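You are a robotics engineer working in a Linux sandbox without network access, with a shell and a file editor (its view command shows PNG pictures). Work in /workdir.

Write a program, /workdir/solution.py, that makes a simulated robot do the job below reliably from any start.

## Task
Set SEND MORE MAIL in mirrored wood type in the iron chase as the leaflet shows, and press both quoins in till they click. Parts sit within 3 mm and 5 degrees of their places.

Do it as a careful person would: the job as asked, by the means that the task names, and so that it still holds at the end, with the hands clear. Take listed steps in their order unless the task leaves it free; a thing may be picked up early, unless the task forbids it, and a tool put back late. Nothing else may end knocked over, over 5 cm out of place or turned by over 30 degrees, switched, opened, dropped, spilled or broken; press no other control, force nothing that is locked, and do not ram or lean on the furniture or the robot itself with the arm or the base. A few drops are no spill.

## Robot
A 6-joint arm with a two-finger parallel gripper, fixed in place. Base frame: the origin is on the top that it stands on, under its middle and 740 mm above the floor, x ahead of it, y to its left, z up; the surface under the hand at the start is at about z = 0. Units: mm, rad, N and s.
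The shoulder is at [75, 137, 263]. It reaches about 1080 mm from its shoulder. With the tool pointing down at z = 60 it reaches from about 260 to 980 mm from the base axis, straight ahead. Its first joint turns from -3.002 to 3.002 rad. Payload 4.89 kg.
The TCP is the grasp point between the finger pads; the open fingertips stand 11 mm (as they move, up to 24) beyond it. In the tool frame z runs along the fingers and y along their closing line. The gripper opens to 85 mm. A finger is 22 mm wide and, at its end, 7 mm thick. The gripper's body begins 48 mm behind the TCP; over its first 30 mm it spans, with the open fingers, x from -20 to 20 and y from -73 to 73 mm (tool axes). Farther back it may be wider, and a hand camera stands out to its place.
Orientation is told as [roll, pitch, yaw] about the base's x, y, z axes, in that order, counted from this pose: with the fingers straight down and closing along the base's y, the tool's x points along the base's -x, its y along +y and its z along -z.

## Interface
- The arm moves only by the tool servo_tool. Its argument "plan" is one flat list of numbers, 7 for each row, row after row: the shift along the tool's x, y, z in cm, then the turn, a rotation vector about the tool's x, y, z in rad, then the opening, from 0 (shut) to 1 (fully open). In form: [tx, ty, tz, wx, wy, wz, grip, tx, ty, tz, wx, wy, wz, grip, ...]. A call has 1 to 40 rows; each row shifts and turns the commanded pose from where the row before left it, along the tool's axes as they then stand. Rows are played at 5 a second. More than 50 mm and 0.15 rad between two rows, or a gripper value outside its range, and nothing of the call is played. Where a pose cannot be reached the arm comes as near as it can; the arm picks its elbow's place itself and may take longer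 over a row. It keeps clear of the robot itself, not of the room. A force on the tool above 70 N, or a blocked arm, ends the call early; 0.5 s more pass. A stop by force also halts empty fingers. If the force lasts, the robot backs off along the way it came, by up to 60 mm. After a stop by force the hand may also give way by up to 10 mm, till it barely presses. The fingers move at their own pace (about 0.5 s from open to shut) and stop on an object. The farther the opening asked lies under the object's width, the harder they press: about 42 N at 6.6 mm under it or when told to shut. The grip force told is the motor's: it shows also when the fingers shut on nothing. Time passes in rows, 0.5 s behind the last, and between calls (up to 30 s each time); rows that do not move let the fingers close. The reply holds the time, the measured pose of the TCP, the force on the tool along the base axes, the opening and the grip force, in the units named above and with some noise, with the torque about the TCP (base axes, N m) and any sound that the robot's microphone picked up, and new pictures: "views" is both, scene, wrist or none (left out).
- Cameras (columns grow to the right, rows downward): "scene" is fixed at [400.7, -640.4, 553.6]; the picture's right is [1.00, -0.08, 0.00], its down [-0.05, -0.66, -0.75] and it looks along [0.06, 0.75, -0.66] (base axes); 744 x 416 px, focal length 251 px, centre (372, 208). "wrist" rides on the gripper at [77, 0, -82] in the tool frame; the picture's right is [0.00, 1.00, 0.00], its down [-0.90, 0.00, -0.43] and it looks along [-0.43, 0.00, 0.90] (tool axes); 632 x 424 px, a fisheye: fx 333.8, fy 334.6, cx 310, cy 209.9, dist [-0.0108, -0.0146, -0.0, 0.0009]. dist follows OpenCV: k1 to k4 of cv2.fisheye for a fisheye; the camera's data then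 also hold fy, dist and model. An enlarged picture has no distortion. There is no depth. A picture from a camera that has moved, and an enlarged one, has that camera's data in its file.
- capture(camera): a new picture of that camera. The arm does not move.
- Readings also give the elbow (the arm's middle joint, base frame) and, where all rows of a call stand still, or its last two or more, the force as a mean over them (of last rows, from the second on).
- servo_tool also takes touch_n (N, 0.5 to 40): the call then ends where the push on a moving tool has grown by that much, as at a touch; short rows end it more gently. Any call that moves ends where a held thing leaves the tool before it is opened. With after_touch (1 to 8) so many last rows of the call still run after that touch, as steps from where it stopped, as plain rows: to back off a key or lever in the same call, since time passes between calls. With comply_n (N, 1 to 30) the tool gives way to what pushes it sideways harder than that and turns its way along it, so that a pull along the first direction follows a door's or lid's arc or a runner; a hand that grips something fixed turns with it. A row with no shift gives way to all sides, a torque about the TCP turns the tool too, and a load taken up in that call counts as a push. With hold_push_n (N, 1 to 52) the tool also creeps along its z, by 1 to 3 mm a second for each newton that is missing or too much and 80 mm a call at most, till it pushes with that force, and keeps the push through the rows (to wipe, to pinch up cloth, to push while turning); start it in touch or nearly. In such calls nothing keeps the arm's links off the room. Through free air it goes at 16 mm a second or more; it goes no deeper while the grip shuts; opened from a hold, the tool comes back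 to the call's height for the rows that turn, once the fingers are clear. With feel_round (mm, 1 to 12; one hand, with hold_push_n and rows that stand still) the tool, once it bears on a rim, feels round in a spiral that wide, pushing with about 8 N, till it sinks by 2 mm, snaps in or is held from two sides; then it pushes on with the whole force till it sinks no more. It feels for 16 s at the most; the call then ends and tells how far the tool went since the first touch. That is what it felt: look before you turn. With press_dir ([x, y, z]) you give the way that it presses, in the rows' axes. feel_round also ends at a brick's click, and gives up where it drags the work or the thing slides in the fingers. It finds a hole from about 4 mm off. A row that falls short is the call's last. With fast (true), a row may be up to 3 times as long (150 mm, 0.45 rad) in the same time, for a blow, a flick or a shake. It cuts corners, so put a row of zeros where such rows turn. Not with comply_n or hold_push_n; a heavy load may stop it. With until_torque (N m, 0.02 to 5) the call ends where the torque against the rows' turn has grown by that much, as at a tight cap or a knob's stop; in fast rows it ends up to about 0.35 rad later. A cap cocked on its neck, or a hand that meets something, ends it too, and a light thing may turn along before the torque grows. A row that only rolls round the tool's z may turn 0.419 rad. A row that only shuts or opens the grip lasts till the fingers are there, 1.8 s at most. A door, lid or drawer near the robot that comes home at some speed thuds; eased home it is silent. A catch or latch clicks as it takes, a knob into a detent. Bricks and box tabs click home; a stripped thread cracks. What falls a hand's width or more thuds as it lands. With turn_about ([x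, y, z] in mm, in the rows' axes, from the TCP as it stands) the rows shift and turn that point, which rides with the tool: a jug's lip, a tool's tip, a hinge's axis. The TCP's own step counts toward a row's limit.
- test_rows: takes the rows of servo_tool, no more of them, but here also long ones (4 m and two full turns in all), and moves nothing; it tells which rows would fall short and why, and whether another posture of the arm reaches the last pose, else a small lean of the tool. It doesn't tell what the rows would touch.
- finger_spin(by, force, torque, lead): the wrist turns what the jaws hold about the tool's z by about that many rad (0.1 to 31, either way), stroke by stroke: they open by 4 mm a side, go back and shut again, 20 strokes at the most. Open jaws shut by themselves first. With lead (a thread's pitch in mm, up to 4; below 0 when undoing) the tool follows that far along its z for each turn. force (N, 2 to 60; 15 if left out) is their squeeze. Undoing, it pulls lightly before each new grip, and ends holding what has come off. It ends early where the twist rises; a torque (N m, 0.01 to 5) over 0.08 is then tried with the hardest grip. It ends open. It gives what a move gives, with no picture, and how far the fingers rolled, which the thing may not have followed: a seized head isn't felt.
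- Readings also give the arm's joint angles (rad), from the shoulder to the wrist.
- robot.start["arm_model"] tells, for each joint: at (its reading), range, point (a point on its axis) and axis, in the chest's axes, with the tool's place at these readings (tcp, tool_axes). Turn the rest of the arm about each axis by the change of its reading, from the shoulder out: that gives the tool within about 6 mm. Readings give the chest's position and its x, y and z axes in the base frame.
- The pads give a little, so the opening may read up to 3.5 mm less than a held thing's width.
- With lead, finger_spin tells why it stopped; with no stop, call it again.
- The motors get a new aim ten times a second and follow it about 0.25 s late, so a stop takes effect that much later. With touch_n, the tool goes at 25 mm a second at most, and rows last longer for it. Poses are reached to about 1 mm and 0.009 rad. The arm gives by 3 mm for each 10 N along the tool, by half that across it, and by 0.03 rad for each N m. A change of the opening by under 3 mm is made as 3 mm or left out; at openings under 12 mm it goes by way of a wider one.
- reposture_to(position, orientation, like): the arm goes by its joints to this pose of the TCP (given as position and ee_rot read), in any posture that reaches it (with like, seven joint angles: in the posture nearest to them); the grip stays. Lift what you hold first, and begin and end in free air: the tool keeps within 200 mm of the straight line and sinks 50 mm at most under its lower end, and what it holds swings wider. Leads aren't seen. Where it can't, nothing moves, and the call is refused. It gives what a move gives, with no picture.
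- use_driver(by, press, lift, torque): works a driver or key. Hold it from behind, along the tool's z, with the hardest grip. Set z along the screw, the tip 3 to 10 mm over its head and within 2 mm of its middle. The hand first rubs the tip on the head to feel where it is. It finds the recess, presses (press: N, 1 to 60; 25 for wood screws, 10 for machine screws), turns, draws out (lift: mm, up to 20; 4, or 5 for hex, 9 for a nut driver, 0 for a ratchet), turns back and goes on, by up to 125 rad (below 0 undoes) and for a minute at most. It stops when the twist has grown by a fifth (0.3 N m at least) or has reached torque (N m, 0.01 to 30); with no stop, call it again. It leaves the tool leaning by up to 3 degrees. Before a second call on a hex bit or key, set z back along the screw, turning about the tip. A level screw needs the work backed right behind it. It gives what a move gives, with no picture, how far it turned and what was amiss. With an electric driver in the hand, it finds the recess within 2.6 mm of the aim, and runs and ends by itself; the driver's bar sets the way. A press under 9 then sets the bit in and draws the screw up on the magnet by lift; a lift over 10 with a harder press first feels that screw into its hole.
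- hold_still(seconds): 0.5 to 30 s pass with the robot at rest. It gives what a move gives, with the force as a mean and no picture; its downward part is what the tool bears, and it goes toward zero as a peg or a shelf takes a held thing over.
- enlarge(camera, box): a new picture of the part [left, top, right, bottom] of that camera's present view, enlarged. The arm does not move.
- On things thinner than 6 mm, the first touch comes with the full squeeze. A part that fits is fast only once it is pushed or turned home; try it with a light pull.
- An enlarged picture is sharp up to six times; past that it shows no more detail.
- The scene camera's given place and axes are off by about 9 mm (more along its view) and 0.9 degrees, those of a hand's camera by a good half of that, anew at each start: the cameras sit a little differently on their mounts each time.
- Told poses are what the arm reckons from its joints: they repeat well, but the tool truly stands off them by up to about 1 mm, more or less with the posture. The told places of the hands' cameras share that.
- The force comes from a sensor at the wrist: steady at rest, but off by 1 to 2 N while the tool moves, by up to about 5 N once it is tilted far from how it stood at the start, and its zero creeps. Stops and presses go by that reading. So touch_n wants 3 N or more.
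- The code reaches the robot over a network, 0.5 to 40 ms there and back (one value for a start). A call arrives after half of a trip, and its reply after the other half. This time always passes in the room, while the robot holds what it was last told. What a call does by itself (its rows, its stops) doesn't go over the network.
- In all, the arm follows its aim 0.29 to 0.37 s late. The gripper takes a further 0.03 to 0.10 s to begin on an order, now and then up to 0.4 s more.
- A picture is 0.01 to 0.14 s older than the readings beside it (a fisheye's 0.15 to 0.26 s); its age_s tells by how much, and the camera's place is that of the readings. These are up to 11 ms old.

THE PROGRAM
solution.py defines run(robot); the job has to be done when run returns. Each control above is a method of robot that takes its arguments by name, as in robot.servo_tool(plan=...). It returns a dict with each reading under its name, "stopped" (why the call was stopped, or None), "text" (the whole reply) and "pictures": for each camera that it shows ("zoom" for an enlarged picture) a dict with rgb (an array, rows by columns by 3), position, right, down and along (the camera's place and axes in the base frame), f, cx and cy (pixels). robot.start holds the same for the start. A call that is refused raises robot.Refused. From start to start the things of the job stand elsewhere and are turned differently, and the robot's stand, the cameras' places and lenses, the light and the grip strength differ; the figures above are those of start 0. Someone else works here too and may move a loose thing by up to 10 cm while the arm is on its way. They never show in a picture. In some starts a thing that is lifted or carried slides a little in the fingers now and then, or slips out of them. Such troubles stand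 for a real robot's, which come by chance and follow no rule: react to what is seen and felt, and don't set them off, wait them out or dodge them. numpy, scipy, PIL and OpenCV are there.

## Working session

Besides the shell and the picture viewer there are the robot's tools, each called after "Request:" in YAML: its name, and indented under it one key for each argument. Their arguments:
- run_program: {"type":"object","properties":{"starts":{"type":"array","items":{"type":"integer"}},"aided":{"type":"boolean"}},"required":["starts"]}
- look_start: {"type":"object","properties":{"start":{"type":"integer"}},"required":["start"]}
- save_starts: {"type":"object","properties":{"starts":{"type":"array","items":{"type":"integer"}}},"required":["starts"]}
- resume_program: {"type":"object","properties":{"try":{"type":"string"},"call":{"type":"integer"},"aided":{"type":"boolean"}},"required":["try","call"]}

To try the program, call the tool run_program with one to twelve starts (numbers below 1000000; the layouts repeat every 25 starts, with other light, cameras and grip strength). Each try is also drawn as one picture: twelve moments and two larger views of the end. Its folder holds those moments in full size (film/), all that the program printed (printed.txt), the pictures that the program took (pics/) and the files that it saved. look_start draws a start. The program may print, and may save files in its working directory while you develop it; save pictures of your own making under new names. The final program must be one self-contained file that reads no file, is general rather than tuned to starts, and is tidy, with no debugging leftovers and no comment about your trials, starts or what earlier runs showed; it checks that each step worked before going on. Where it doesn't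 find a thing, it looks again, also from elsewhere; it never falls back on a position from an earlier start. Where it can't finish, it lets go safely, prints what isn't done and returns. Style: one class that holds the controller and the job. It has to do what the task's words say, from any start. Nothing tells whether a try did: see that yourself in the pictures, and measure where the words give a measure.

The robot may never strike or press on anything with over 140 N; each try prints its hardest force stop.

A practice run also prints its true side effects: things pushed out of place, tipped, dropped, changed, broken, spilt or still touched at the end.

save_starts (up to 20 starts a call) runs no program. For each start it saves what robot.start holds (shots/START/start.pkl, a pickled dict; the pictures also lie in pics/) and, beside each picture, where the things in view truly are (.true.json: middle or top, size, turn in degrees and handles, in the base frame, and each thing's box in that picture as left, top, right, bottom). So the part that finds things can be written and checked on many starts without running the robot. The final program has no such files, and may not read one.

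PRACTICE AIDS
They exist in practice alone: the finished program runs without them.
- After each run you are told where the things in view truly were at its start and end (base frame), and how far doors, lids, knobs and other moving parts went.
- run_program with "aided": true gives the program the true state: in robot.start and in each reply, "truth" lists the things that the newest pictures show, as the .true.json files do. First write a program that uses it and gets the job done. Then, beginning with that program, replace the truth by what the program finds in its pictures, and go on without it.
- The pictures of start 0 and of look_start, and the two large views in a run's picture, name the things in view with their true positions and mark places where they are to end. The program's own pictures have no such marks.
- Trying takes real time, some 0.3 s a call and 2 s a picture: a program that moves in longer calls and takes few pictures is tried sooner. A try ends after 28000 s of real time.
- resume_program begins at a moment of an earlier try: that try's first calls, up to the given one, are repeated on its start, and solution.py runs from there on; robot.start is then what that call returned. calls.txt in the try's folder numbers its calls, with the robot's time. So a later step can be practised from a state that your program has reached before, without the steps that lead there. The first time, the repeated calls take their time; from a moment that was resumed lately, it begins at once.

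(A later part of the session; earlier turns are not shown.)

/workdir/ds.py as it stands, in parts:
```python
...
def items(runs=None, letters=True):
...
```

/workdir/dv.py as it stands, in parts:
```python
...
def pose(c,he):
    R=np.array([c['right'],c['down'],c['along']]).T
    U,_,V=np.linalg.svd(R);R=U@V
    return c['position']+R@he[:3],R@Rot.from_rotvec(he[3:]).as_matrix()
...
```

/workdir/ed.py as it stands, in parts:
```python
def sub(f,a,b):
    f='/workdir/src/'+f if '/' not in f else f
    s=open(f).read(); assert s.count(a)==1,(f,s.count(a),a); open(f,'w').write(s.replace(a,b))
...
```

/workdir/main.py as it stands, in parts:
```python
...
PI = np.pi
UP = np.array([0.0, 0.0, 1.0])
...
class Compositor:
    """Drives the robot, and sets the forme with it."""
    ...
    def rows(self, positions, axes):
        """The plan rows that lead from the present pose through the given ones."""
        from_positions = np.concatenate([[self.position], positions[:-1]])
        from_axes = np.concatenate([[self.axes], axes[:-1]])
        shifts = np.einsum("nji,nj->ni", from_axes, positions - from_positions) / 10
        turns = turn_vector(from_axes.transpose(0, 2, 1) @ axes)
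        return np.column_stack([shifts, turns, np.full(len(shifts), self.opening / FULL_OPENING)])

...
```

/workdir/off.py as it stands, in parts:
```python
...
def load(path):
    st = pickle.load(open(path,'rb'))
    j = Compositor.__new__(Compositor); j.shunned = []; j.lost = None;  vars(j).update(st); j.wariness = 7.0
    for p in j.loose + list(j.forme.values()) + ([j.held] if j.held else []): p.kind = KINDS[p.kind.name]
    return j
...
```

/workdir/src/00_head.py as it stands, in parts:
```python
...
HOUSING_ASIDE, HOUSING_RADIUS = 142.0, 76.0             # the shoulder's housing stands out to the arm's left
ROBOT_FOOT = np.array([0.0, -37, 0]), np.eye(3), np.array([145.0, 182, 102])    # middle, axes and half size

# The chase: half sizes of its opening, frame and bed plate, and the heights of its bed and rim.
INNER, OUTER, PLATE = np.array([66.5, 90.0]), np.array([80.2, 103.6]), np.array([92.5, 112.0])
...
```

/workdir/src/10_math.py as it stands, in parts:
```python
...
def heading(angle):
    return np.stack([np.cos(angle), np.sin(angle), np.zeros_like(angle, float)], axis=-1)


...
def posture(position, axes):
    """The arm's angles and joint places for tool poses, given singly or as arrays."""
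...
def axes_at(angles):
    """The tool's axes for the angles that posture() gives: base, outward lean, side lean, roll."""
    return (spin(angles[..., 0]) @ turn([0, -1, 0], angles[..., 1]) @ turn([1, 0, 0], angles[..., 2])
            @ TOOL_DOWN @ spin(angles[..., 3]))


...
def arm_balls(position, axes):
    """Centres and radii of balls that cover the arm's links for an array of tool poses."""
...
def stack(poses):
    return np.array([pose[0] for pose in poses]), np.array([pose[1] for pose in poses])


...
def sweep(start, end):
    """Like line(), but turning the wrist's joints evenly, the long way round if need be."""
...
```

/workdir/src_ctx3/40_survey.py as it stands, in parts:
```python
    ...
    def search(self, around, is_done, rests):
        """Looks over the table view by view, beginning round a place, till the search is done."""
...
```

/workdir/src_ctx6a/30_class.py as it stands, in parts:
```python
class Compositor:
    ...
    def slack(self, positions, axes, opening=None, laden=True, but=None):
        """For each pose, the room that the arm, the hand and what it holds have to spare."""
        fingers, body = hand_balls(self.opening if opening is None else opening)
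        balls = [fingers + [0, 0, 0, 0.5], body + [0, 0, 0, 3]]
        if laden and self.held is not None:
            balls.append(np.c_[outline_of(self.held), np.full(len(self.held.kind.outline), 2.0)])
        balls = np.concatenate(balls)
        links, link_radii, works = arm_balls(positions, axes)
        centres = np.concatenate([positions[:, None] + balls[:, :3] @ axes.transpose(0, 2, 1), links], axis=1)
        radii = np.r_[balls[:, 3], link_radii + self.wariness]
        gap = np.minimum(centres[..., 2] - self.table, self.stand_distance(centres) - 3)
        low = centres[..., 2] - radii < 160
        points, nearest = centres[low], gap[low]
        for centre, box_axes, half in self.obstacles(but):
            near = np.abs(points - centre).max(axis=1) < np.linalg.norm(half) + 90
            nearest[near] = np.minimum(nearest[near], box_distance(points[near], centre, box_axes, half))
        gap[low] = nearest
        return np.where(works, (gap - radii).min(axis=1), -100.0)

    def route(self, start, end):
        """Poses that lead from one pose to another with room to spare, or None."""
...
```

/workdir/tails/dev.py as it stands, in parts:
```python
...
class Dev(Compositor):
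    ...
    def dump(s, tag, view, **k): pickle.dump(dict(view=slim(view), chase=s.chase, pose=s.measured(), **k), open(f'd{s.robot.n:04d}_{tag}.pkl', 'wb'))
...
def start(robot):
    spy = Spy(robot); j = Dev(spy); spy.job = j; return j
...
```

View /workdir/runs/034_start9/film.png

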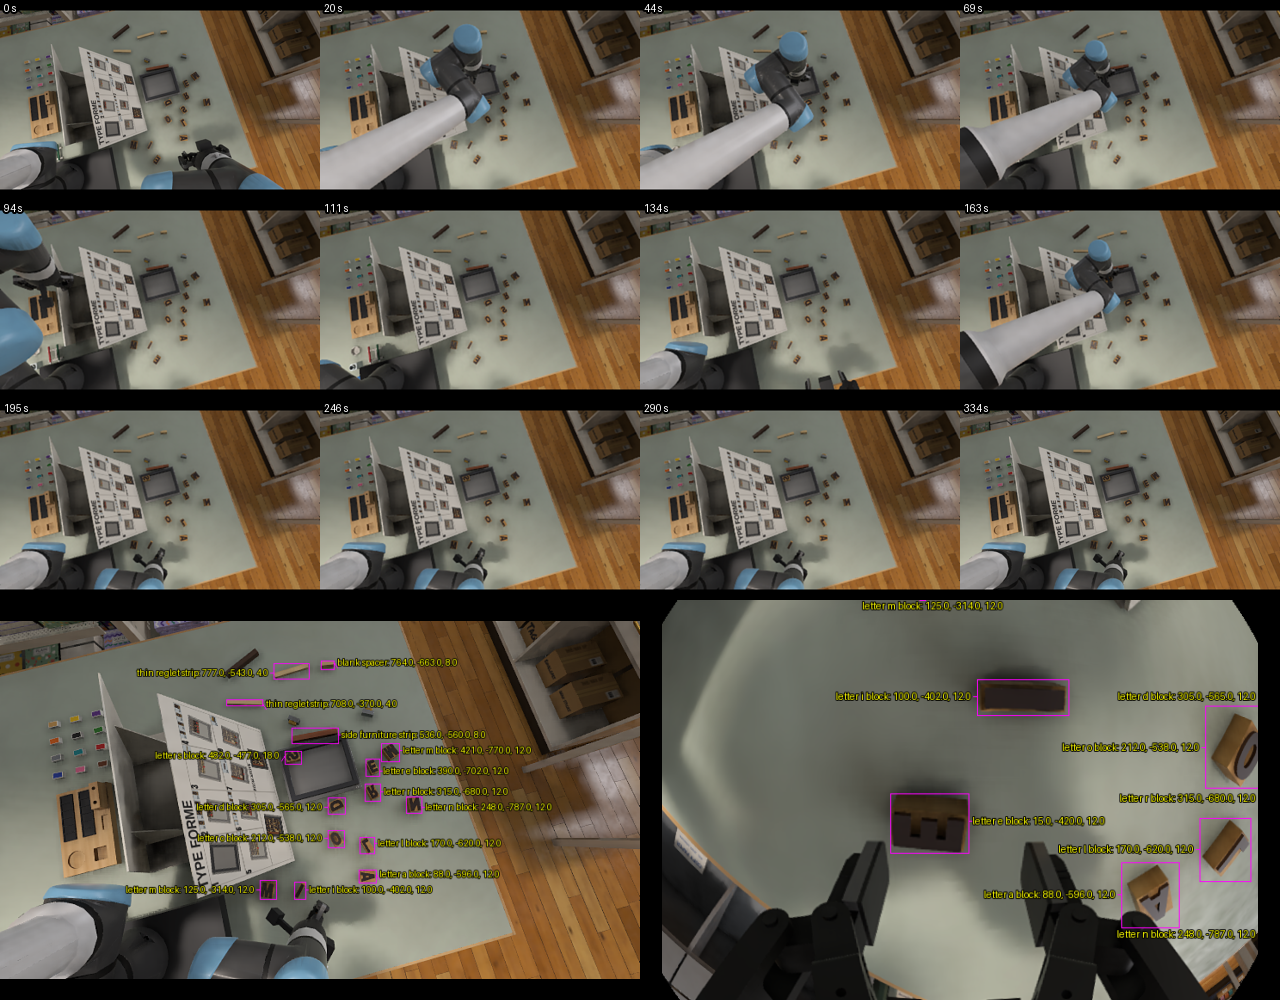

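```bash
cd /workdir && sed -n 108,118p runs/034_start9/calls.txt | cut -c1-600; grep -l "robot's body" runs/*/log.txt; grep -h "robot's body" runs/0[0-3][0-3]*/log.txt | head; python3 - <<'E'
import pickle
st=pickle.load(open('shots/0/start.pkl','rb')) if __import__('os').path.exists('shots/0/start.pkl') else None
print(st and st['arm_model'])
E
ls shots
```

```text
108 175.7 s servo_tool
109 176.6 s servo_tool
110 178.5 s servo_tool
111 178.5 s enlarge
112 184.1 s servo_tool
113 184.1 s enlarge
114 185.2 s servo_tool
115 186.3 s servo_tool
116 187.4 s servo_tool
117 188.6 s servo_tool
118 189.7 s servo_tool
runs/018_start9/log.txt
runs/019_start0/log.txt
runs/024_start3/log.txt
runs/025_start3/log.txt
runs/025_start4/log.txt
runs/031_start0/log.txt
runs/031_start4/log.txt
runs/032_start6/log.txt
runs/032_start8/log.txt
runs/034_start9/log.txt
   #1163 t1741 rows38  [-610.7  327.   350.9] F [0.3, -0.9, -0.5] op 85.2 0.0 ["out of reach, approached as far as the arm can: row 34 (row 34: the arm would meet the robot's body; short by "]
   #1297 t1916 rows40  [-643.3  295.1  343.3] F [0.3, -1.5, -0.9] op 85.2 0.2 ["out of reach, approached as far as the arm can: row 35 (row 35: the arm would meet the robot's body; short by "]
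   #1341 t1979 rows39  [-613.6  319.1  362.3] F [0.5, -1.4, -0.8] op 85.2 0.0 ["out of reach, approached as far as the arm can: row 35 (row 35: the arm would meet the robot's body; short by "]
   #1424 t2095 rows40  [-609.4  325.6  353.8] F [0.5, -1.7, -0.4] op 85.2 0.0 ["out of reach, approached as far as the arm can: row 36 (row 36: the arm would meet the robot's body; short by "]
   #1425 t2096 rows2  [-609.1  325.6  353.9] F [0.8, -1.4, -0.7] op 85.2 0.0 ["out of reach, approached as far as the arm can: row 1 (row 1: the arm would meet the robot's body; short by 30"]
   #1507 t2212 rows40  [-622.5  309.1  355.7] F [0.8, -1.7, -0.3] op 85.2 0.1 ["out of reach, approached as far as the arm can: row 37 (row 37: the arm would meet the robot's body; short by "]
   #1508 t2212 rows2  [-622.4  308.9  355.6] F [0.8, -1.7, -0.2] op 85.2 0.0 ["out of reach, approached as far as the arm can: row 1 (row 1: the arm would meet the robot's body; short by 27"]
   #1556 t2276 rows40  [-608.4  326.7  385.5] F [0.7, -1.5, -0.5] op 85.2 0.1 ["out of reach, approached as far as the arm can: row 36 (row 36: the arm would meet the robot's body; short by "]
   #1557 t2276 rows3  [-608.1  326.9  385.4] F [0.9, -1.6, -0.2] op 85.2 0.1 ["out of reach, approached as far as the arm can: row 1 (row 1: the arm would meet the robot's body; short by 37"]
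   #1605 t2339 rows40  [-612.1  325.7  342.5] F [0.8, -1.7, -0.6] op 85.2 0.1 ["out of reach, approached as far as the arm can: row 35 (row 35: the arm would meet the robot's body; short by "]
{'at': [-0.1124, -0.23492, 0.0, 2.02877, 1.79367, 1.5708, -0.11205], 'range': [[-2.96706, 2.96706], [-1.65806, 1.95477], [0.0, 0.0], [0.03491, 2.86234], [-1.15192, 4.76475], [-2.96706, 2.96706], [-3.05433, 3.05433]], 'point': [[60.0, 0.0, 0.0], [75.5, 137.1, 0.0], [75.5, 137.1, 0.0], [-37.5, 18.1, 413.4], [342.3, -24.8, 326.7], [356.6, 101.4, 326.7], [456.0, 90.1, 226.7]], 'axis': [[0.0, 0.0, 1.0], [0.1122, 0.9937, 0.0], [0.0, 0.0, 0.0], [0.1122, 0.9937, 0.0], [-0.1122, -0.9937, 0.0], [-0.9937, 0.1122, 0.0], [0.0, -0.0001, -1.0]], 'slides': [False, False, False, False, False, False, False], 'tcp': [456.0, 90.1, 84.6], 'tool_axes': [[-1.0, 0.0004, 0.0], [0.0004, 1.0, -0.0001], [0.0, -0.0001, -1.0]]}
0
1
10
11
2
3
4
5
6
7
8
9
```

```bash
cd /workdir && for r in 018_start9 019_start0 024_start3 025_start3 025_start4 031_start0 031_start4 032_start6 032_start8; do echo $r; grep -h "robot's body" runs/$r/log.txt | cut -c1-60 | head -4; done; grep -h "out of reach" runs/0[23]*/log.txt | sed -E 's/.*out of reach/o/; s/[0-9.]+/N/g' | sort | uniq -c | sort -rn | head -20
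```

```text
018_start9
   #20 t50 rows38  [242.4 267.2 426.9] F [0.8, 0.2, -0.2] op
019_start0
   #193 t288 rows1  [-350.1   61.7   41.3] F [-1.1, -1.0, 0.
   #197 t292 rows4  [-350.    61.8   41.2] F [-0.9, -1.0, 0.
024_start3
   #433 t724 rows39  [-620.8  293.1  371. ] F [0.0, 0.7, -0.
025_start3
   #1260 t2080 rows38  [-626.   279.3  352.5] F [-0.5, -0.2,
   #1271 t2098 rows38  [-608.4  289.3  349.3] F [1.0, 0.0, 0
   #1346 t2213 rows35  [-630.8  279.1  414. ] F [0.3, 0.1, 0
   #1419 t2329 rows38  [-658.9  273.1  453.3] F [0.5, 0.0, 0
025_start4
   #774 t1234 rows31  [177.2 254.6 343.4] F [0.4, 1.1, 0.2] 
   #1067 t1729 rows40  [657.9 168.3 386. ] F [0.2, -0.2, 0.0
031_start0
   #1163 t1741 rows38  [-610.7  327.   350.9] F [0.3, -0.9, 
   #1297 t1916 rows40  [-643.3  295.1  343.3] F [0.3, -1.5, 
   #1341 t1979 rows39  [-613.6  319.1  362.3] F [0.5, -1.4, 
   #1424 t2095 rows40  [-609.4  325.6  353.8] F [0.5, -1.7, 
031_start4
   #810 t1373 rows40  [659.1 167.4 389.1] F [0.3, -0.7, 0.3]
   #811 t1374 rows16  [659.  167.4 389.1] F [0.5, -1.0, 0.2]
   #829 t1427 rows27  [844.4 323.9 416. ] F [0.2, 0.3, 0.3] 
   #832 t1429 rows37  [841.2 313.7 416.4] F [-0.6, 0.0, 0.2]
032_start6
   #140 t193 rows24  [-633.   219.2  345.6] F [-0.4, 0.1, 1.
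032_start8
   #131 t167 rows23  [-586.8  253.2  345.6] F [-0.4, 0.6, -0
   #164 t204 rows30  [-567.4  268.1  335.9] F [0.0, -0.1, -0
   #297 t373 rows27  [-645.   150.4  345.8] F [0.1, 0.3, -0.
   #310 t395 rows40  [-543.7  298.2  389.9] F [-0.1, 0.3, -0
    503 o, approached as far as the arm can: row N (row N: the arm would meet the robot's body; short by N"]
     35 o, approached as far as the arm can: row N (row N: the arm would meet the robot's body; short by "]
      6 o, approached as far as the arm can: row N (row N: the arm would meet the robot's body; short by ", 'hardest press of base, trunk or arm so far: N N']
      1 o, approached as far as the arm can: row N (row N: joint N at its end (N is at the shoulder); short']
```

```bash
cd /workdir && cat > tails/probe.py <<'E'
def run(robot):
    j = Compositor(robot)
    def test(p, a):
        pos, ax = sweep((j.position, j.axes), (p, a))
        return pos, ax
    # via a high waypoint on the bearing
    for base, r, roll in ((-2.0, 420, 0.45), (-2.0, 420, 0.45 - PI), (-2.0, 470, 0.45), (-1.8, 420, 0.45)):
        a = axes_at(np.array([base, 0, 0, roll]))
        rad = np.sqrt(r * r - 134 ** 2)
        p = np.array([60., 0, 0]) + rad * heading(np.array(base)) + 134 * heading(np.array(base + PI / 2))
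        mid = np.array([60., 0, 0]) + rad * heading(np.array(base / 2)) + 134 * heading(np.array(base / 2 + PI / 2))
        am = axes_at(np.array([base / 2, 0, 0, roll / 2]))
        pos = np.array([mid + 350 * UP, p + 350 * UP] + [p + z * UP for z in (200, 150, 120, 90, 60, 30)])
        ax = np.array([am] + [a] * 7)
        d = robot.test_rows(plan=j.rows(pos, ax).ravel().tolist())
        print(base, r, roll, p.round(), {k: v for k, v in d.items() if k not in ('pictures',)})
E
./build.sh tails/probe.py; cat build.sh
```

```text
#!/bin/bash
cat src/[0-9]*.py > main.py; cat main.py ${1:+tails/dev.py} $1 > solution.py
```

Request:
run_program:
  starts: [9]
  aided: true

```text
start 9: the program ran to its end; ended at 0 s after 4 calls; force stops 0; side effects: none; picture: runs/035_start9/film.png
truly, at the start (base frame, mm): side furniture strip middle [536.0, -560.0, 8.0], turned -4.0 degrees; letter s block middle [242.0, -642.0, 12.0], turned -72.0 degrees; letter e block middle [390.0, -702.0, 12.0], turned 98.0 degrees; letter n block middle [248.0, -787.0, 12.0], turned -98.0 degrees; letter d block middle [305.0, -565.0, 12.0], turned -169.0 degrees; thin reglet strip middle [708.0, -370.0, 4.0], turned 74.0 degrees; letter m block middle [421.0, -770.0, 12.0], turned 109.0 degrees; letter o block middle [212.0, -538.0, 12.0], turned 107.0 degrees; letter r block middle [315.0, -680.0, 12.0], turned 101.0 degrees; letter e block middle [15.0, -420.0, 12.0], turned -141.0 degrees; thin reglet strip middle [777.0, -543.0, 4.0], turned 93.0 degrees; letter m block middle [125.0, -314.0, 12.0], turned -113.0 degrees; letter a block middle [88.0, -596.0, 12.0], turned 169.0 degrees; letter i block middle [100.0, -402.0, 12.0], turned -133.0 degrees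; letter l block middle [170.0, -620.0, 12.0], turned 105.0 degrees; blank spacer middle [764.0, -663.0, 8.0], turned -9.0 degrees
truly, at the end (base frame, mm): side furniture strip middle [536.0, -560.0, 8.0], turned -4.0 degrees; letter s block middle [242.0, -642.0, 12.0], turned -72.0 degrees; letter e block middle [390.0, -702.0, 12.0], turned 98.0 degrees; letter n block middle [248.0, -787.0, 12.0], turned -98.0 degrees; letter d block middle [305.0, -565.0, 12.0], turned -169.0 degrees; thin reglet strip middle [708.0, -370.0, 4.0], turned 74.0 degrees; letter m block middle [421.0, -770.0, 12.0], turned 109.0 degrees; letter o block middle [212.0, -538.0, 12.0], turned 107.0 degrees; letter r block middle [315.0, -680.0, 12.0], turned 101.0 degrees; letter e block middle [15.0, -420.0, 12.0], turned -141.0 degrees; thin reglet strip middle [777.0, -543.0, 4.0], turned 93.0 degrees; letter m block middle [125.0, -314.0, 12.0], turned -113.0 degrees; letter a block middle [88.0, -596.0, 12.0], turned 169.0 degrees; letter i block middle [100.0, -402.0, 12.0], turned -133.0 degrees; letter l block middle [170.0, -620.0, 12.0], turned 105.0 degrees; blank spacer middle [764.0, -663.0, 8.0], turned -9.0 degrees
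, 'centre': [764.0, -663.0, 8.0], 'size': [14.0, 42.0, 16.0], 'yaw': -9.0, 'tilt': 0, 'foot_top_z': [0.0, 16.0]}]}
-1.8 420 0.45 [ 100. -418.    0.] {'stopped': None, 'text': 'every row is in reach', 'every row is in reach': '', 'truth': [{'name': 'side furniture strip', 'centre': [536.0, -560.0, 8.0], 'size': [17.0, 143.0, 16.0], 'yaw': -4.0, 'tilt': 0, 'foot_top_z': [0.0, 16.0]}, {'name': 'letter s block', 'centre': [242.0, -642.0, 12.0], 'size': [27.0, 42.0, 23.0], 'yaw': -72.0, 'tilt': 0, 'foot_top_z': [0.0, 23.0]}, {'name': 'letter e block', 'centre': [390.0, -702.0, 12.0], 'size': [24.0, 42.0, 23.0], 'yaw': 98.0, 'tilt': 0, 'foot_top_z': [0.0, 23.0]}, {'name': 'letter n block', 'centre': [248.0, -787.0, 12.0], 'size': [32.0, 42.0, 23.0], 'yaw': -98.0, 'tilt': 0, 'foot_top_z': [0.0, 23.0]}, {'name': 'letter d block', 'centre': [305.0, -565.0, 12.0], 'size': [31.0, 42.0, 23.0], 'yaw': -169.0, 'tilt': 0, 'foot_top_z': [0.0, 23.0]}, {'name': 'thin reglet strip', 'centre': [708.0, -370.0, 4.0], 'size': [114.0, 8.0, 16.0], 'yaw': 74.0, 'tilt': 90, 'foot_top_z': [0.0, 9.0]}, {'name': 'letter m block', 'centre': [421.0, -770.0, 12.0], 'size': [35.0, 42.0, 23.0], 'yaw': 109.0, 'tilt': 0, 'foot_top_z': [0.0, 23.0]}, {'name': 'letter o block', 'centre': [212.0, -538.0, 12.0], 'size': [29.0, 42.0, 23.0], 'yaw': 107.0, 'tilt': 0, 'foot_top_z': [0.0, 23.0]}, {'name': 'letter r block', 'centre': [315.0, -680.0, 12.0], 'size': [26.0, 42.0, 23.0], 'yaw': 101.0, 'tilt': 0, 'foot_top_z': [0.0, 23.0]}, {'name': 'letter e block', 'centre': [15.0, -420.0, 12.0], 'size': [24.0, 42.0, 23.0], 'yaw': -141.0, 'tilt': 0, 'foot_top_z': [0.0, 23.0]}, {'name': 'thin reglet strip', 'centre': [777.0, -543.0, 4.0], 'size': [114.0, 8.0, 16.0], 'yaw': 93.0, 'tilt': 90, 'foot_top_z': [0.0, 9.0]}, {'name':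 'letter m block', 'centre': [125.0, -314.0, 12.0], 'size': [35.0, 42.0, 23.0], 'yaw': -113.0, 'tilt': 0, 'foot_top_z': [0.0, 23.0]}, {'name': 'letter a block', 'centre': [88.0, -596.0, 12.0], 'size': [30.0, 42.0, 23.0], 'yaw': 169.0, 'tilt': 0, 'foot_top_z': [0.0, 23.0]}, {'name': 'letter i block', 'centre': [100.0, -402.0, 12.0], 'size': [13.0, 42.0, 23.0], 'yaw': -133.0, 'tilt': 0, 'foot_top_z': [0.0, 23.0]}, {'name': 'letter l block', 'centre': [170.0, -620.0, 12.0], 'size': [22.0, 42.0, 23.0], 'yaw': 105.0, 'tilt': 0, 'foot_top_z': [0.0, 23.0]}, {'name': 'blank spacer', 'centre': [764.0, -663.0, 8.0], 'size': [14.0, 42.0, 16.0], 'yaw': -9.0, 'tilt': 0, 'foot_top_z': [0.0, 16.0]}]}
```

```bash
cd /workdir && cut -c1-420 runs/035_start9/printed.txt | sed "s/, 'truth.*//"; grep -B3 -A3 "robot's body" runs/019_start0/log.txt | cut -c1-150 | head -20
```

```text
-2.0 420 0.45 [  16. -418.    0.] {'stopped': None, 'text': "would fall short: row 2, 3, 4, 5, 6, 7, 8 (row 2: the arm would meet the robot's body; short by 80.0 mm and 0.244 rad; no clear posture reaches the last pose from here; it does with the tool turned by [0.209, 0.175, 0.0] rad about the base axes)", 'would fall short': "row 2, 3, 4, 5, 6, 7, 8 (row 2: the arm would meet the robot's body; short by 80.0 mm and 
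-2.0 420 -2.691592653589793 [  16. -418.    0.] {'stopped': None, 'text': "would fall short: row 2, 3, 4, 5, 6, 7, 8 (row 2: the arm would meet the robot's body; short by 80.0 mm and 0.07 rad; no clear posture reaches the last pose from here; it does with the tool turned by [0.017, 0.262, 0.0] rad about the base axes)", 'would fall short': "row 2, 3, 4, 5, 6, 7, 8 (row 2: the arm would meet the robot's body; short by
-2.0 470 0.45 [  -6. -465.    0.] {'stopped': None, 'text': "would fall short: row 5, 6, 7, 8 (row 5: the arm would meet the robot's body; short by 24.0 mm and 0.0 rad; no clear posture reaches the last pose from here; it does with the tool turned by [0.209, 0.175, 0.0] rad about the base axes)", 'would fall short': "row 5, 6, 7, 8 (row 5: the arm would meet the robot's body; short by 24.0 mm and 0.0 rad; no clear po
-1.8 420 0.45 [ 100. -418.    0.] {'stopped': None, 'text': 'every row is in reach', 'every row is in reach': ''
   #191 t287 rows20  [-349.8   62.    62.5] F [-0.9, -0.4, 0.3] op 8.5 41.9 
   #192 enlarge
[192] held reglet shift [-0.8  0.  13.8] pitch 6.4 q 0.29
   #193 t288 rows1  [-350.1   61.7   41.3] F [-1.1, -1.0, 0.4] op 8.5 42.1 ["out of reach, approached as far as the arm can: row 1 (row 1: the arm wou
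   #194 t289 rows6 T [-350.    61.8   41.2] F [-0.8, -0.8, 0.4] op 8.5 41.6 
   #195 t290 rows1  [-350.    61.8   41.2] F [-1.1, -0.6, 0.2] op 22.0 0.1 
   #196 t292 rows2  [-350.    61.8   41.2] F [-1.2, -0.6, 0.6] op 22.0 0.0 
[196] note reglet at [-350.    52.1    8. ] up [-0. -0.  1.] yaw -89.9 q 0.00
   #197 t292 rows4  [-350.    61.8   41.2] F [-0.9, -1.0, 0.5] op 22.0 0.2 ["out of reach, approached as far as the arm can: row 1 (row 1: the arm wou
[197] grip reglet at [-350.    52.1    8. ] up [-0. -0.  1.] yaw -89.9 q 0.00 (array([-50.4,  -0. ,  -0. ,  -5.5]), None, np.float64(22.5), None) 0.0s
   #198 t296 rows13  [-350.2   51.5   83.3] F [-0.2, -0.3, -0.4] op 22.0 0.0 
   #199 enlarge
```

```bash
cd /workdir && python3 - <<'E'
import cv2, glob, json
ims=[]
for s in (0,9,6,3):
    f=glob.glob(f'shots/{s}/pics/*scene.png')[0]; ims.append(cv2.imread(f)); print(json.load(open(f.replace('.png','.json')))['position'])
import numpy as np
cv2.imwrite('v/a.png',np.vstack([np.hstack(ims[:2]),np.hstack(ims[2:])]))
E
```

```text
[400.7, -640.4, 553.6]
[222.0, -500.6, 709.4]
[229.8, -499.1, 553.9]
[398.9, -641.2, 552.8]
```

View /workdir/v/a.png

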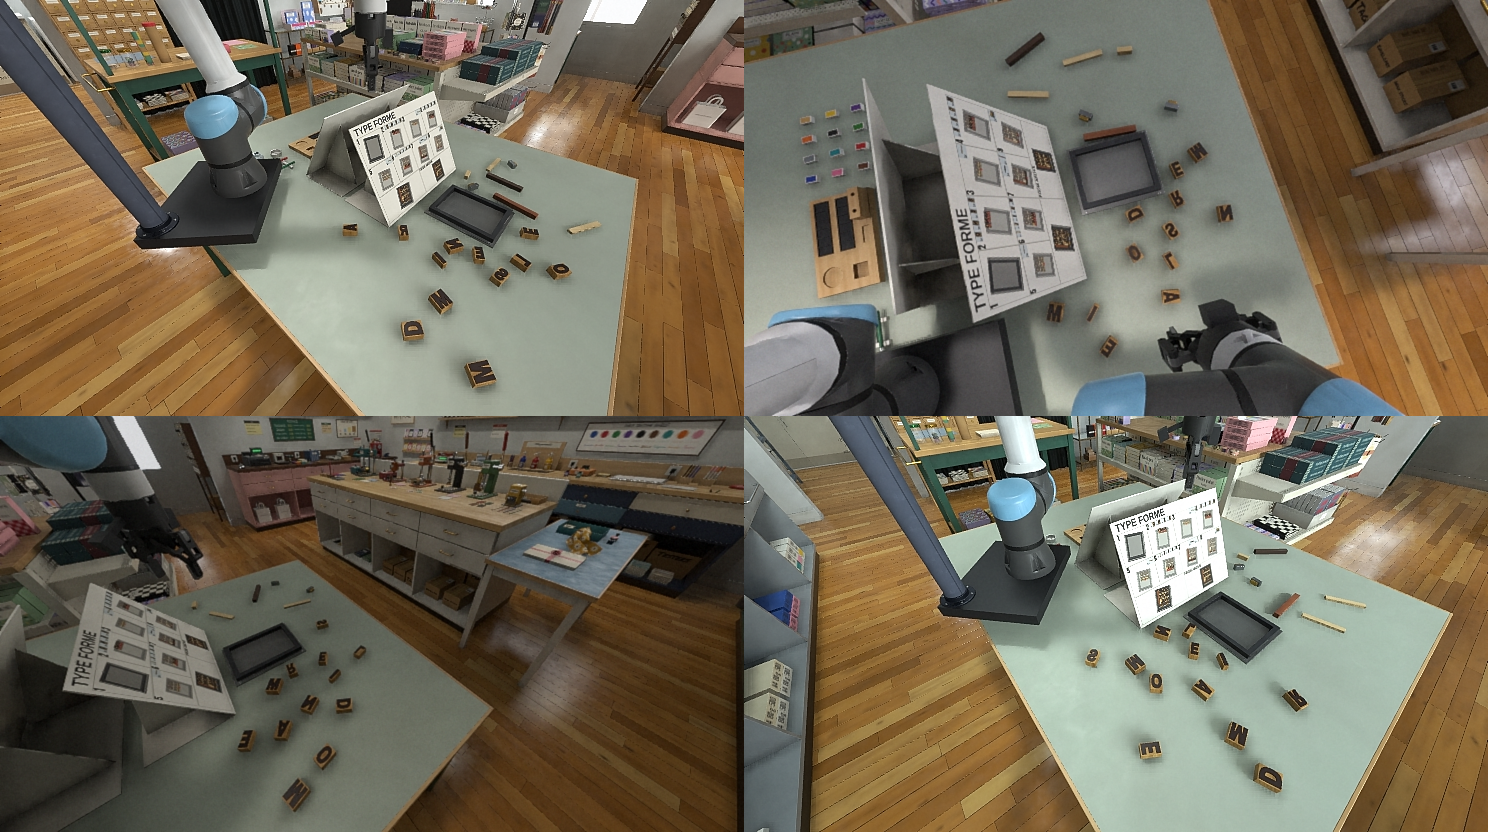

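```bash
cd /workdir && cat > tails/probe.py <<'E'
def run(robot):
    j = Compositor(robot); out = []
    def at(base, rad, z, lean, side, roll):
        a = axes_at(np.array([base, lean, side, roll]))
        return np.array([60., 0, z]) + rad * heading(np.array(base)) + 134 * heading(np.array(base + PI / 2)), a
    b0 = posture(j.position, j.axes).angles[0]
    for rad, z, lean, side, roll in [(r, z, 0, 0, 0) for r in (260, 330, 400, 500, 650, 800) for z in (30, 200, 400)] + [(r, 30, l, s, 0) for r in (350, 500) for l, s in ((0.5, 0), (-0.5, 0), (0, 0.5), (0, -0.5))] + [(400, 30, 0, 0, 2.8), (400, 30, 0, 0, 1.5), (400, 30, 0, 0, -1.5)]:
        bases = np.r_[np.linspace(b0, -1.3, 5)[1:-1], np.linspace(-1.3, -2.5, 37)]
        poses = [at(b, rad, z if b < -0.9 else 300, lean, side, roll) for b in bases]
        if not posture(*poses[-1]).works: continue
        d = robot.test_rows(plan=j.rows(*stack(poses)).ravel().tolist())
        m = re.search(r"row (\d+): ([^;]*)", d['text'])
        k = int(m.group(1)) - 1 if m else None
        out.append((poses, k, d['text']))
        print(rad, z, lean, side, roll, m and (round(np.degrees(bases[k])), m.group(2)[-12:]), end=' | ')
    pickle.dump(out, open('probe.pkl', 'wb'))
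E
./build.sh tails/probe.py; for s in 0 1 2 3 4 5 6 7 8 9 10 11; do python3 -c "
import json,glob; print($s, json.load(open(glob.glob('shots/$s/pics/*scene.json')[0]))['position'])"; done
```

```text
0 [400.7, -640.4, 553.6]
1 [225.5, -643.0, 712.9]
2 [54.5, -639.8, 555.7]
3 [398.9, -641.2, 552.8]
4 [397.5, -497.0, 709.9]
5 [405.8, -642.0, 554.1]
6 [229.8, -499.1, 553.9]
7 [404.1, -491.8, 553.2]
8 [404.3, -497.4, 710.3]
9 [222.0, -500.6, 709.4]
10 [405.1, -642.3, 553.2]
11 [222.8, -648.6, 549.6]
```

Request:
run_program:
  starts: [9,3]
  aided: true

```text
start 9: the program ran to its end; ended at 1 s after 27 calls; force stops 0; side effects: none; picture: runs/036_start9/film.png
truly, at the start (base frame, mm): side furniture strip middle [536.0, -560.0, 8.0], turned -4.0 degrees; letter s block middle [242.0, -642.0, 12.0], turned -72.0 degrees; letter e block middle [390.0, -702.0, 12.0], turned 98.0 degrees; letter n block middle [248.0, -787.0, 12.0], turned -98.0 degrees; letter d block middle [305.0, -565.0, 12.0], turned -169.0 degrees; thin reglet strip middle [708.0, -370.0, 4.0], turned 74.0 degrees; letter m block middle [421.0, -770.0, 12.0], turned 109.0 degrees; letter o block middle [212.0, -538.0, 12.0], turned 107.0 degrees; letter r block middle [315.0, -680.0, 12.0], turned 101.0 degrees; letter e block middle [15.0, -420.0, 12.0], turned -141.0 degrees; thin reglet strip middle [777.0, -543.0, 4.0], turned 93.0 degrees; letter m block middle [125.0, -314.0, 12.0], turned -113.0 degrees; letter a block middle [88.0, -596.0, 12.0], turned 169.0 degrees; letter i block middle [100.0, -402.0, 12.0], turned -133.0 degrees; letter l block middle [170.0, -620.0, 12.0], turned 105.0 degrees; blank spacer middle [764.0, -663.0, 8.0], turned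 -9.0 degrees
truly, at the end (base frame, mm): side furniture strip middle [536.0, -560.0, 8.0], turned -4.0 degrees; letter s block middle [242.0, -642.0, 12.0], turned -72.0 degrees; letter e block middle [390.0, -702.0, 12.0], turned 98.0 degrees; letter n block middle [248.0, -787.0, 12.0], turned -98.0 degrees; letter d block middle [305.0, -565.0, 12.0], turned -169.0 degrees; thin reglet strip middle [708.0, -370.0, 4.0], turned 74.0 degrees; letter m block middle [421.0, -770.0, 12.0], turned 109.0 degrees; letter o block middle [212.0, -538.0, 12.0], turned 107.0 degrees; letter r block middle [315.0, -680.0, 12.0], turned 101.0 degrees; letter e block middle [15.0, -420.0, 12.0], turned -141.0 degrees; thin reglet strip middle [777.0, -543.0, 4.0], turned 93.0 degrees; letter m block middle [125.0, -314.0, 12.0], turned -113.0 degrees; letter a block middle [88.0, -596.0, 12.0], turned 169.0 degrees; letter i block middle [100.0, -402.0, 12.0], turned -133.0 degrees; letter l block middle [170.0, -620.0, 12.0], turned 105.0 degrees; blank spacer middle [764.0, -663.0, 8.0], turned -9.0 degrees
260 200 0 0 0 (-115, "robot's body") | 260 400 0 0 0 (-115, "robot's body") | 330 30 0 0 0 (-107, "robot's body") | 330 200 0 0 0 (-109, "robot's body") | 330 400 0 0 0 (-109, "robot's body") | 400 30 0 0 0 (-111, "robot's body") | 400 200 0 0 0 (-111, "robot's body") | 400 400 0 0 0 (-109, "robot's body") | 500 30 0 0 0 (-113, "robot's body") | 500 200 0 0 0 (-117, "robot's body") | 500 400 0 0 0 (-117, "robot's body") | 650 30 0 0 0 (-120, "robot's body") | 650 200 0 0 0 (-113, "robot's body") | 650 400 0 0 0 (-111, "robot's body") | 800 30 0 0 0 None | 800 200 0 0 0 (-128, "robot's body") | 800 400 0 0 0 (-126, "robot's body") | 350 30 -0.5 0 0 (-111, "robot's body")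 | 350 30 0 0.5 0 (-94, "robot's body") | 350 30 0 -0.5 0 (-128, "robot's body") | 500 30 0.5 0 0 (-117, "robot's body") | 500 30 -0.5 0 0 (-118, "robot's body") | 500 30 0 0.5 0 (-99, "robot's body") | 500 30 0 -0.5 0 (-128, "robot's body") | 400 30 0 0 2.8 (-94, 'he shoulder)') | 400 30 0 0 1.5 (-94, 'he shoulder)') | 400 30 0 0 -1.5 (-109, "robot's body") |

start 3: the program ran to its end; ended at 0 s after 27 calls; force stops 0; side effects: none; picture: runs/036_start3/film.png
truly, at the start (base frame, mm): side furniture strip middle [879.0, 20.0, 8.0], turned -43.0 degrees; letter s block middle [300.0, -261.0, 12.0], turned -9.0 degrees; letter e block middle [457.0, -469.0, 12.0], turned 103.0 degrees; letter n block middle [482.0, -152.0, 12.0], turned 73.0 degrees; letter d block middle [681.0, -491.0, 12.0], turned -111.0 degrees; thin reglet strip middle [965.0, -43.0, 4.0], turned -29.0 degrees; letter m block middle [637.0, -418.0, 12.0], turned 156.0 degrees; letter o block middle [466.0, -316.0, 12.0], turned 3.0 degrees; letter r block middle [789.0, -319.0, 12.0], turned -151.0 degrees; letter e block middle [567.0, -205.0, 12.0], turned 171.0 degrees; thin reglet strip middle [1078.0, 66.0, 4.0], turned -15.0 degrees; letter m block middle [412.0, -268.0, 12.0], turned -138.0 degrees; letter a block middle [578.0, -320.0, 12.0], turned -132.0 degrees; letter i block middle [638.0, -230.0, 12.0], turned -168.0 degrees; letter l block middle [559.0, -133.0, 12.0], turned 151.0 degrees; blank spacer middle [800.0, 291.0, 8.0], turned 53.0 degrees
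truly, at the end (base frame, mm): side furniture strip middle [879.0, 20.0, 8.0], turned -43.0 degrees; letter s block middle [300.0, -261.0, 12.0], turned -9.0 degrees; letter e block middle [457.0, -469.0, 12.0], turned 103.0 degrees; letter n block middle [482.0, -152.0, 12.0], turned 73.0 degrees; letter d block middle [681.0, -491.0, 12.0], turned -111.0 degrees; thin reglet strip middle [965.0, -43.0, 4.0], turned -29.0 degrees; letter m block middle [637.0, -418.0, 12.0], turned 156.0 degrees; letter o block middle [466.0, -316.0, 12.0], turned 3.0 degrees; letter r block middle [789.0, -319.0, 12.0], turned -151.0 degrees; letter e block middle [567.0, -205.0, 12.0], turned 171.0 degrees; thin reglet strip middle [1078.0, 66.0, 4.0], turned -15.0 degrees; letter m block middle [412.0, -268.0, 12.0], turned -138.0 degrees; letter a block middle [578.0, -320.0, 12.0], turned -132.0 degrees; letter i block middle [638.0, -230.0, 12.0], turned -168.0 degrees; letter l block middle [559.0, -133.0, 12.0], turned 151.0 degrees; blank spacer middle [800.0, 291.0, 8.0], turned 53.0 degrees
260 200 0 0 0 (-115, "robot's body") | 260 400 0 0 0 (-115, "robot's body") | 330 30 0 0 0 (-107, "robot's body") | 330 200 0 0 0 (-109, "robot's body") | 330 400 0 0 0 (-109, "robot's body") | 400 30 0 0 0 (-109, "robot's body") | 400 200 0 0 0 (-111, "robot's body") | 400 400 0 0 0 (-109, "robot's body") | 500 30 0 0 0 (-113, "robot's body") | 500 200 0 0 0 (-117, "robot's body") | 500 400 0 0 0 (-117, "robot's body") | 650 30 0 0 0 (-122, "robot's body") | 650 200 0 0 0 (-113, "robot's body") | 650 400 0 0 0 (-111, "robot's body") | 800 30 0 0 0 None | 800 200 0 0 0 (-128, "robot's body") | 800 400 0 0 0 (-128, "robot's body") | 350 30 -0.5 0 0 (-111, "robot's body") | 350 30 0 0.5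 0 (-88, "robot's body") | 350 30 0 -0.5 0 (-128, "robot's body") | 500 30 0.5 0 0 (-117, "robot's body") | 500 30 -0.5 0 0 (-118, "robot's body") | 500 30 0 0.5 0 (-99, "robot's body") | 500 30 0 -0.5 0 (-128, "robot's body") | 400 30 0 0 2.8 (-109, "robot's body") | 400 30 0 0 1.5 (-109, "robot's body") | 400 30 0 0 -1.5 (-109, "robot's body") |
```

```bash
cd /workdir && cat > t28.py <<'E'
from off import *
data = pickle.load(open('runs/036_start3/probe.pkl','rb'))
cases = [(poses[k], poses[k-1]) for poses,k,t in data if k is not None and 'body' in t and posture(*poses[k]).angles[0] < -1.0]
def gap(x, pose, which=False):
    c, r, w = arm_balls(pose[0][None], pose[1][None]); d = np.linalg.norm(c[0,:,:2]-x[:2],axis=1)-r-x[2]
    return (d.argmin(), c[0, d.argmin(), 2].round()) if which else d.min()
f = lambda x: [(gap(x,a)+gap(x,b))/2 for a,b in cases]
x = least_squares(f, [-100,-180,25], loss='soft_l1', f_scale=5).x
print(x); print(np.array(f(x))); print([gap(x,a,True) for a,b in cases]); print([round(gap(x,b)) for a,b in cases])
for poses,k,t in data:
    if k is None: print('free', min(gap(x,p) for p in poses))
E
python3 t28.py
```

```text
[-105.4 -141.4   48.4]
[ -5.4  -5.4   8.1   8.9   8.1   1.5  12.4  14.7  -6.1 -11.5   4.1  -3.9 -10.   -4.7   1.7   2.   -4.3   6.2  -3.1   3.3  -5.4  -3.8  -2.2   1.5   1.5   1.5]
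[(np.int64(27), np.float64(442.0)), (np.int64(27), np.float64(642.0)), (np.int64(17), np.float64(593.0)), (np.int64(26), np.float64(462.0)), (np.int64(26), np.float64(643.0)), (np.int64(15), np.float64(646.0)), (np.int64(24), np.float64(503.0)), (np.int64(24), np.float64(651.0)), (np.int64(15), np.float64(623.0)), (np.int64(18), np.float64(620.0)), (np.int64(21), np.float64(665.0)), (np.int64(15), np.float64(569.0)), (np.int64(15), np.float64(634.0)), (np.int64(16), np.float64(656.0)), (np.int64(15), np.float64(542.0)), (np.int64(15), np.float64(541.0)), (np.int64(15), np.float64(639.0)), (np.int64(17), np.float64(585.0)), (np.int64(15), np.float64(636.0)), (np.int64(15), np.float64(586.0)), (np.int64(15), np.float64(588.0)), (np.int64(15), np.float64(618.0)), (np.int64(15), np.float64(600.0)), (np.int64(15), np.float64(646.0)), (np.int64(15), np.float64(646.0)), (np.int64(15), np.float64(646.0))]
[-3, -3, 11, 12, 11, 5, 16, 18, -3, -9, 7, -1, -7, -2, 4, 4, -1, 9, 0, 7, -2, 0, 1, 5, 5, 5]
free 20.55441328602057
```

```bash
cd /workdir && python3 - <<'E'
from ed import *
sub('00_head.py', "# middle, axes and half size\n", "# middle, axes and half size\nMAST, MAST_RADIUS = np.array([-105.0, -145.0]), 58.0    # it carries the scene camera\n")
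sub('30_class.py', "        low = centres[..., 2] - radii < 160\n", "        gap = np.minimum(gap, np.linalg.norm(centres[..., :2] - MAST, axis=-1) - MAST_RADIUS)\n        low = centres[..., 2] - radii < 160\n")
E
cat > tails/probe.py <<'E'
def run(robot):
    j = Compositor(robot); out = []; rng = np.random.default_rng(1)
    j.stands = [Record(centre=np.array([5000., 0, 0]), axes=np.eye(3))]; j.table = -50
    while len(out) < 500:
        base = rng.uniform(-2.3, 1.0); rad = rng.uniform(150, 1100); z = rng.choice([30, 30, 90, rng.uniform(30, 520)])
        a = axes_at(np.array([base, rng.uniform(-1.0, 1.2), rng.uniform(-1.1, 1.1), rng.uniform(-2.97, 2.97)]))
        p = np.array([60., 0, z]) + rad * heading(np.array(base)) + 134 * heading(np.array(base + PI / 2))
        if j.slack(p[None], a[None])[0] < 0 or a[2, 2] > -0.4: continue
        path = j.route((j.position, j.axes), (p, a))
        if path is None or len(path[0]) > 40: continue
        try: d = robot.test_rows(plan=j.rows(*path).ravel().tolist())
        except robot.Refused as e: continue
        m = re.search(r"row (\d+): ([^;]*)", d['text'])
        out.append((path, int(m.group(1)) - 1 if m else None, d['text']))
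    print(sum(o[1] is not None for o in out), 'refused')
    pickle.dump(out, open('probe.pkl', 'wb'))
E
./build.sh tails/probe.py
```

```text
(no output)
```

Request:
run_program:
  starts: [3]
  aided: true

```text
start 3: the program ran to its end; ended at 16 s after 500 calls; force stops 0; side effects: none; picture: runs/037_start3/film.png
truly, at the start (base frame, mm): side furniture strip middle [879.0, 20.0, 8.0], turned -43.0 degrees; letter s block middle [300.0, -261.0, 12.0], turned -9.0 degrees; letter e block middle [457.0, -469.0, 12.0], turned 103.0 degrees; letter n block middle [482.0, -152.0, 12.0], turned 73.0 degrees; letter d block middle [681.0, -491.0, 12.0], turned -111.0 degrees; thin reglet strip middle [965.0, -43.0, 4.0], turned -29.0 degrees; letter m block middle [637.0, -418.0, 12.0], turned 156.0 degrees; letter o block middle [466.0, -316.0, 12.0], turned 3.0 degrees; letter r block middle [789.0, -319.0, 12.0], turned -151.0 degrees; letter e block middle [567.0, -205.0, 12.0], turned 171.0 degrees; thin reglet strip middle [1078.0, 66.0, 4.0], turned -15.0 degrees; letter m block middle [412.0, -268.0, 12.0], turned -138.0 degrees; letter a block middle [578.0, -320.0, 12.0], turned -132.0 degrees; letter i block middle [638.0, -230.0, 12.0], turned -168.0 degrees; letter l block middle [559.0, -133.0, 12.0], turned 151.0 degrees; blank spacer middle [800.0, 291.0, 8.0], turned 53.0 degrees
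truly, at the end (base frame, mm): side furniture strip middle [879.0, 20.0, 8.0], turned -43.0 degrees; letter s block middle [300.0, -261.0, 12.0], turned -9.0 degrees; letter e block middle [457.0, -469.0, 12.0], turned 103.0 degrees; letter n block middle [482.0, -152.0, 12.0], turned 73.0 degrees; letter d block middle [681.0, -491.0, 12.0], turned -111.0 degrees; thin reglet strip middle [965.0, -43.0, 4.0], turned -29.0 degrees; letter m block middle [637.0, -418.0, 12.0], turned 156.0 degrees; letter o block middle [466.0, -316.0, 12.0], turned 3.0 degrees; letter r block middle [789.0, -319.0, 12.0], turned -151.0 degrees; letter e block middle [567.0, -205.0, 12.0], turned 171.0 degrees; thin reglet strip middle [1078.0, 66.0, 4.0], turned -15.0 degrees; letter m block middle [412.0, -268.0, 12.0], turned -138.0 degrees; letter a block middle [578.0, -320.0, 12.0], turned -132.0 degrees; letter i block middle [638.0, -230.0, 12.0], turned -168.0 degrees; letter l block middle [559.0, -133.0, 12.0], turned 151.0 degrees; blank spacer middle [800.0, 291.0, 8.0], turned 53.0 degrees
2 refused
```

```bash
cd /workdir && python3 - <<'E'
from off import *
for path,k,t in pickle.load(open('runs/037_start3/probe.pkl','rb')):
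    if k is not None:
        a=posture(path[0][k],path[1][k]); print(k,len(path[0]),path[0][k],np.degrees(a.angles),a.span.round(),t[:200])
E
```

```text
25 34 [ 345.9 -531.2  319.5] [-54.3  -9.3 -60.9  33.6] 552.0 would fall short: row 26, 27, 28, 29, 30, 31, 32, 33, 34 (row 26: the arm would meet the robot's body; short by 28.0 mm and 0.07 rad; no clear posture reaches the last pose from here; it does with the
15 23 [814.  529.7 319.5] [ 40.1  13.4 -62.2  26.7] 807.0 would fall short: row 16, 17, 18, 19, 20, 21, 22, 23 (row 16: the arm would meet the robot's body; short by 8.0 mm and 0.017 rad; no clear posture reaches the last pose from here; it does with the too
```

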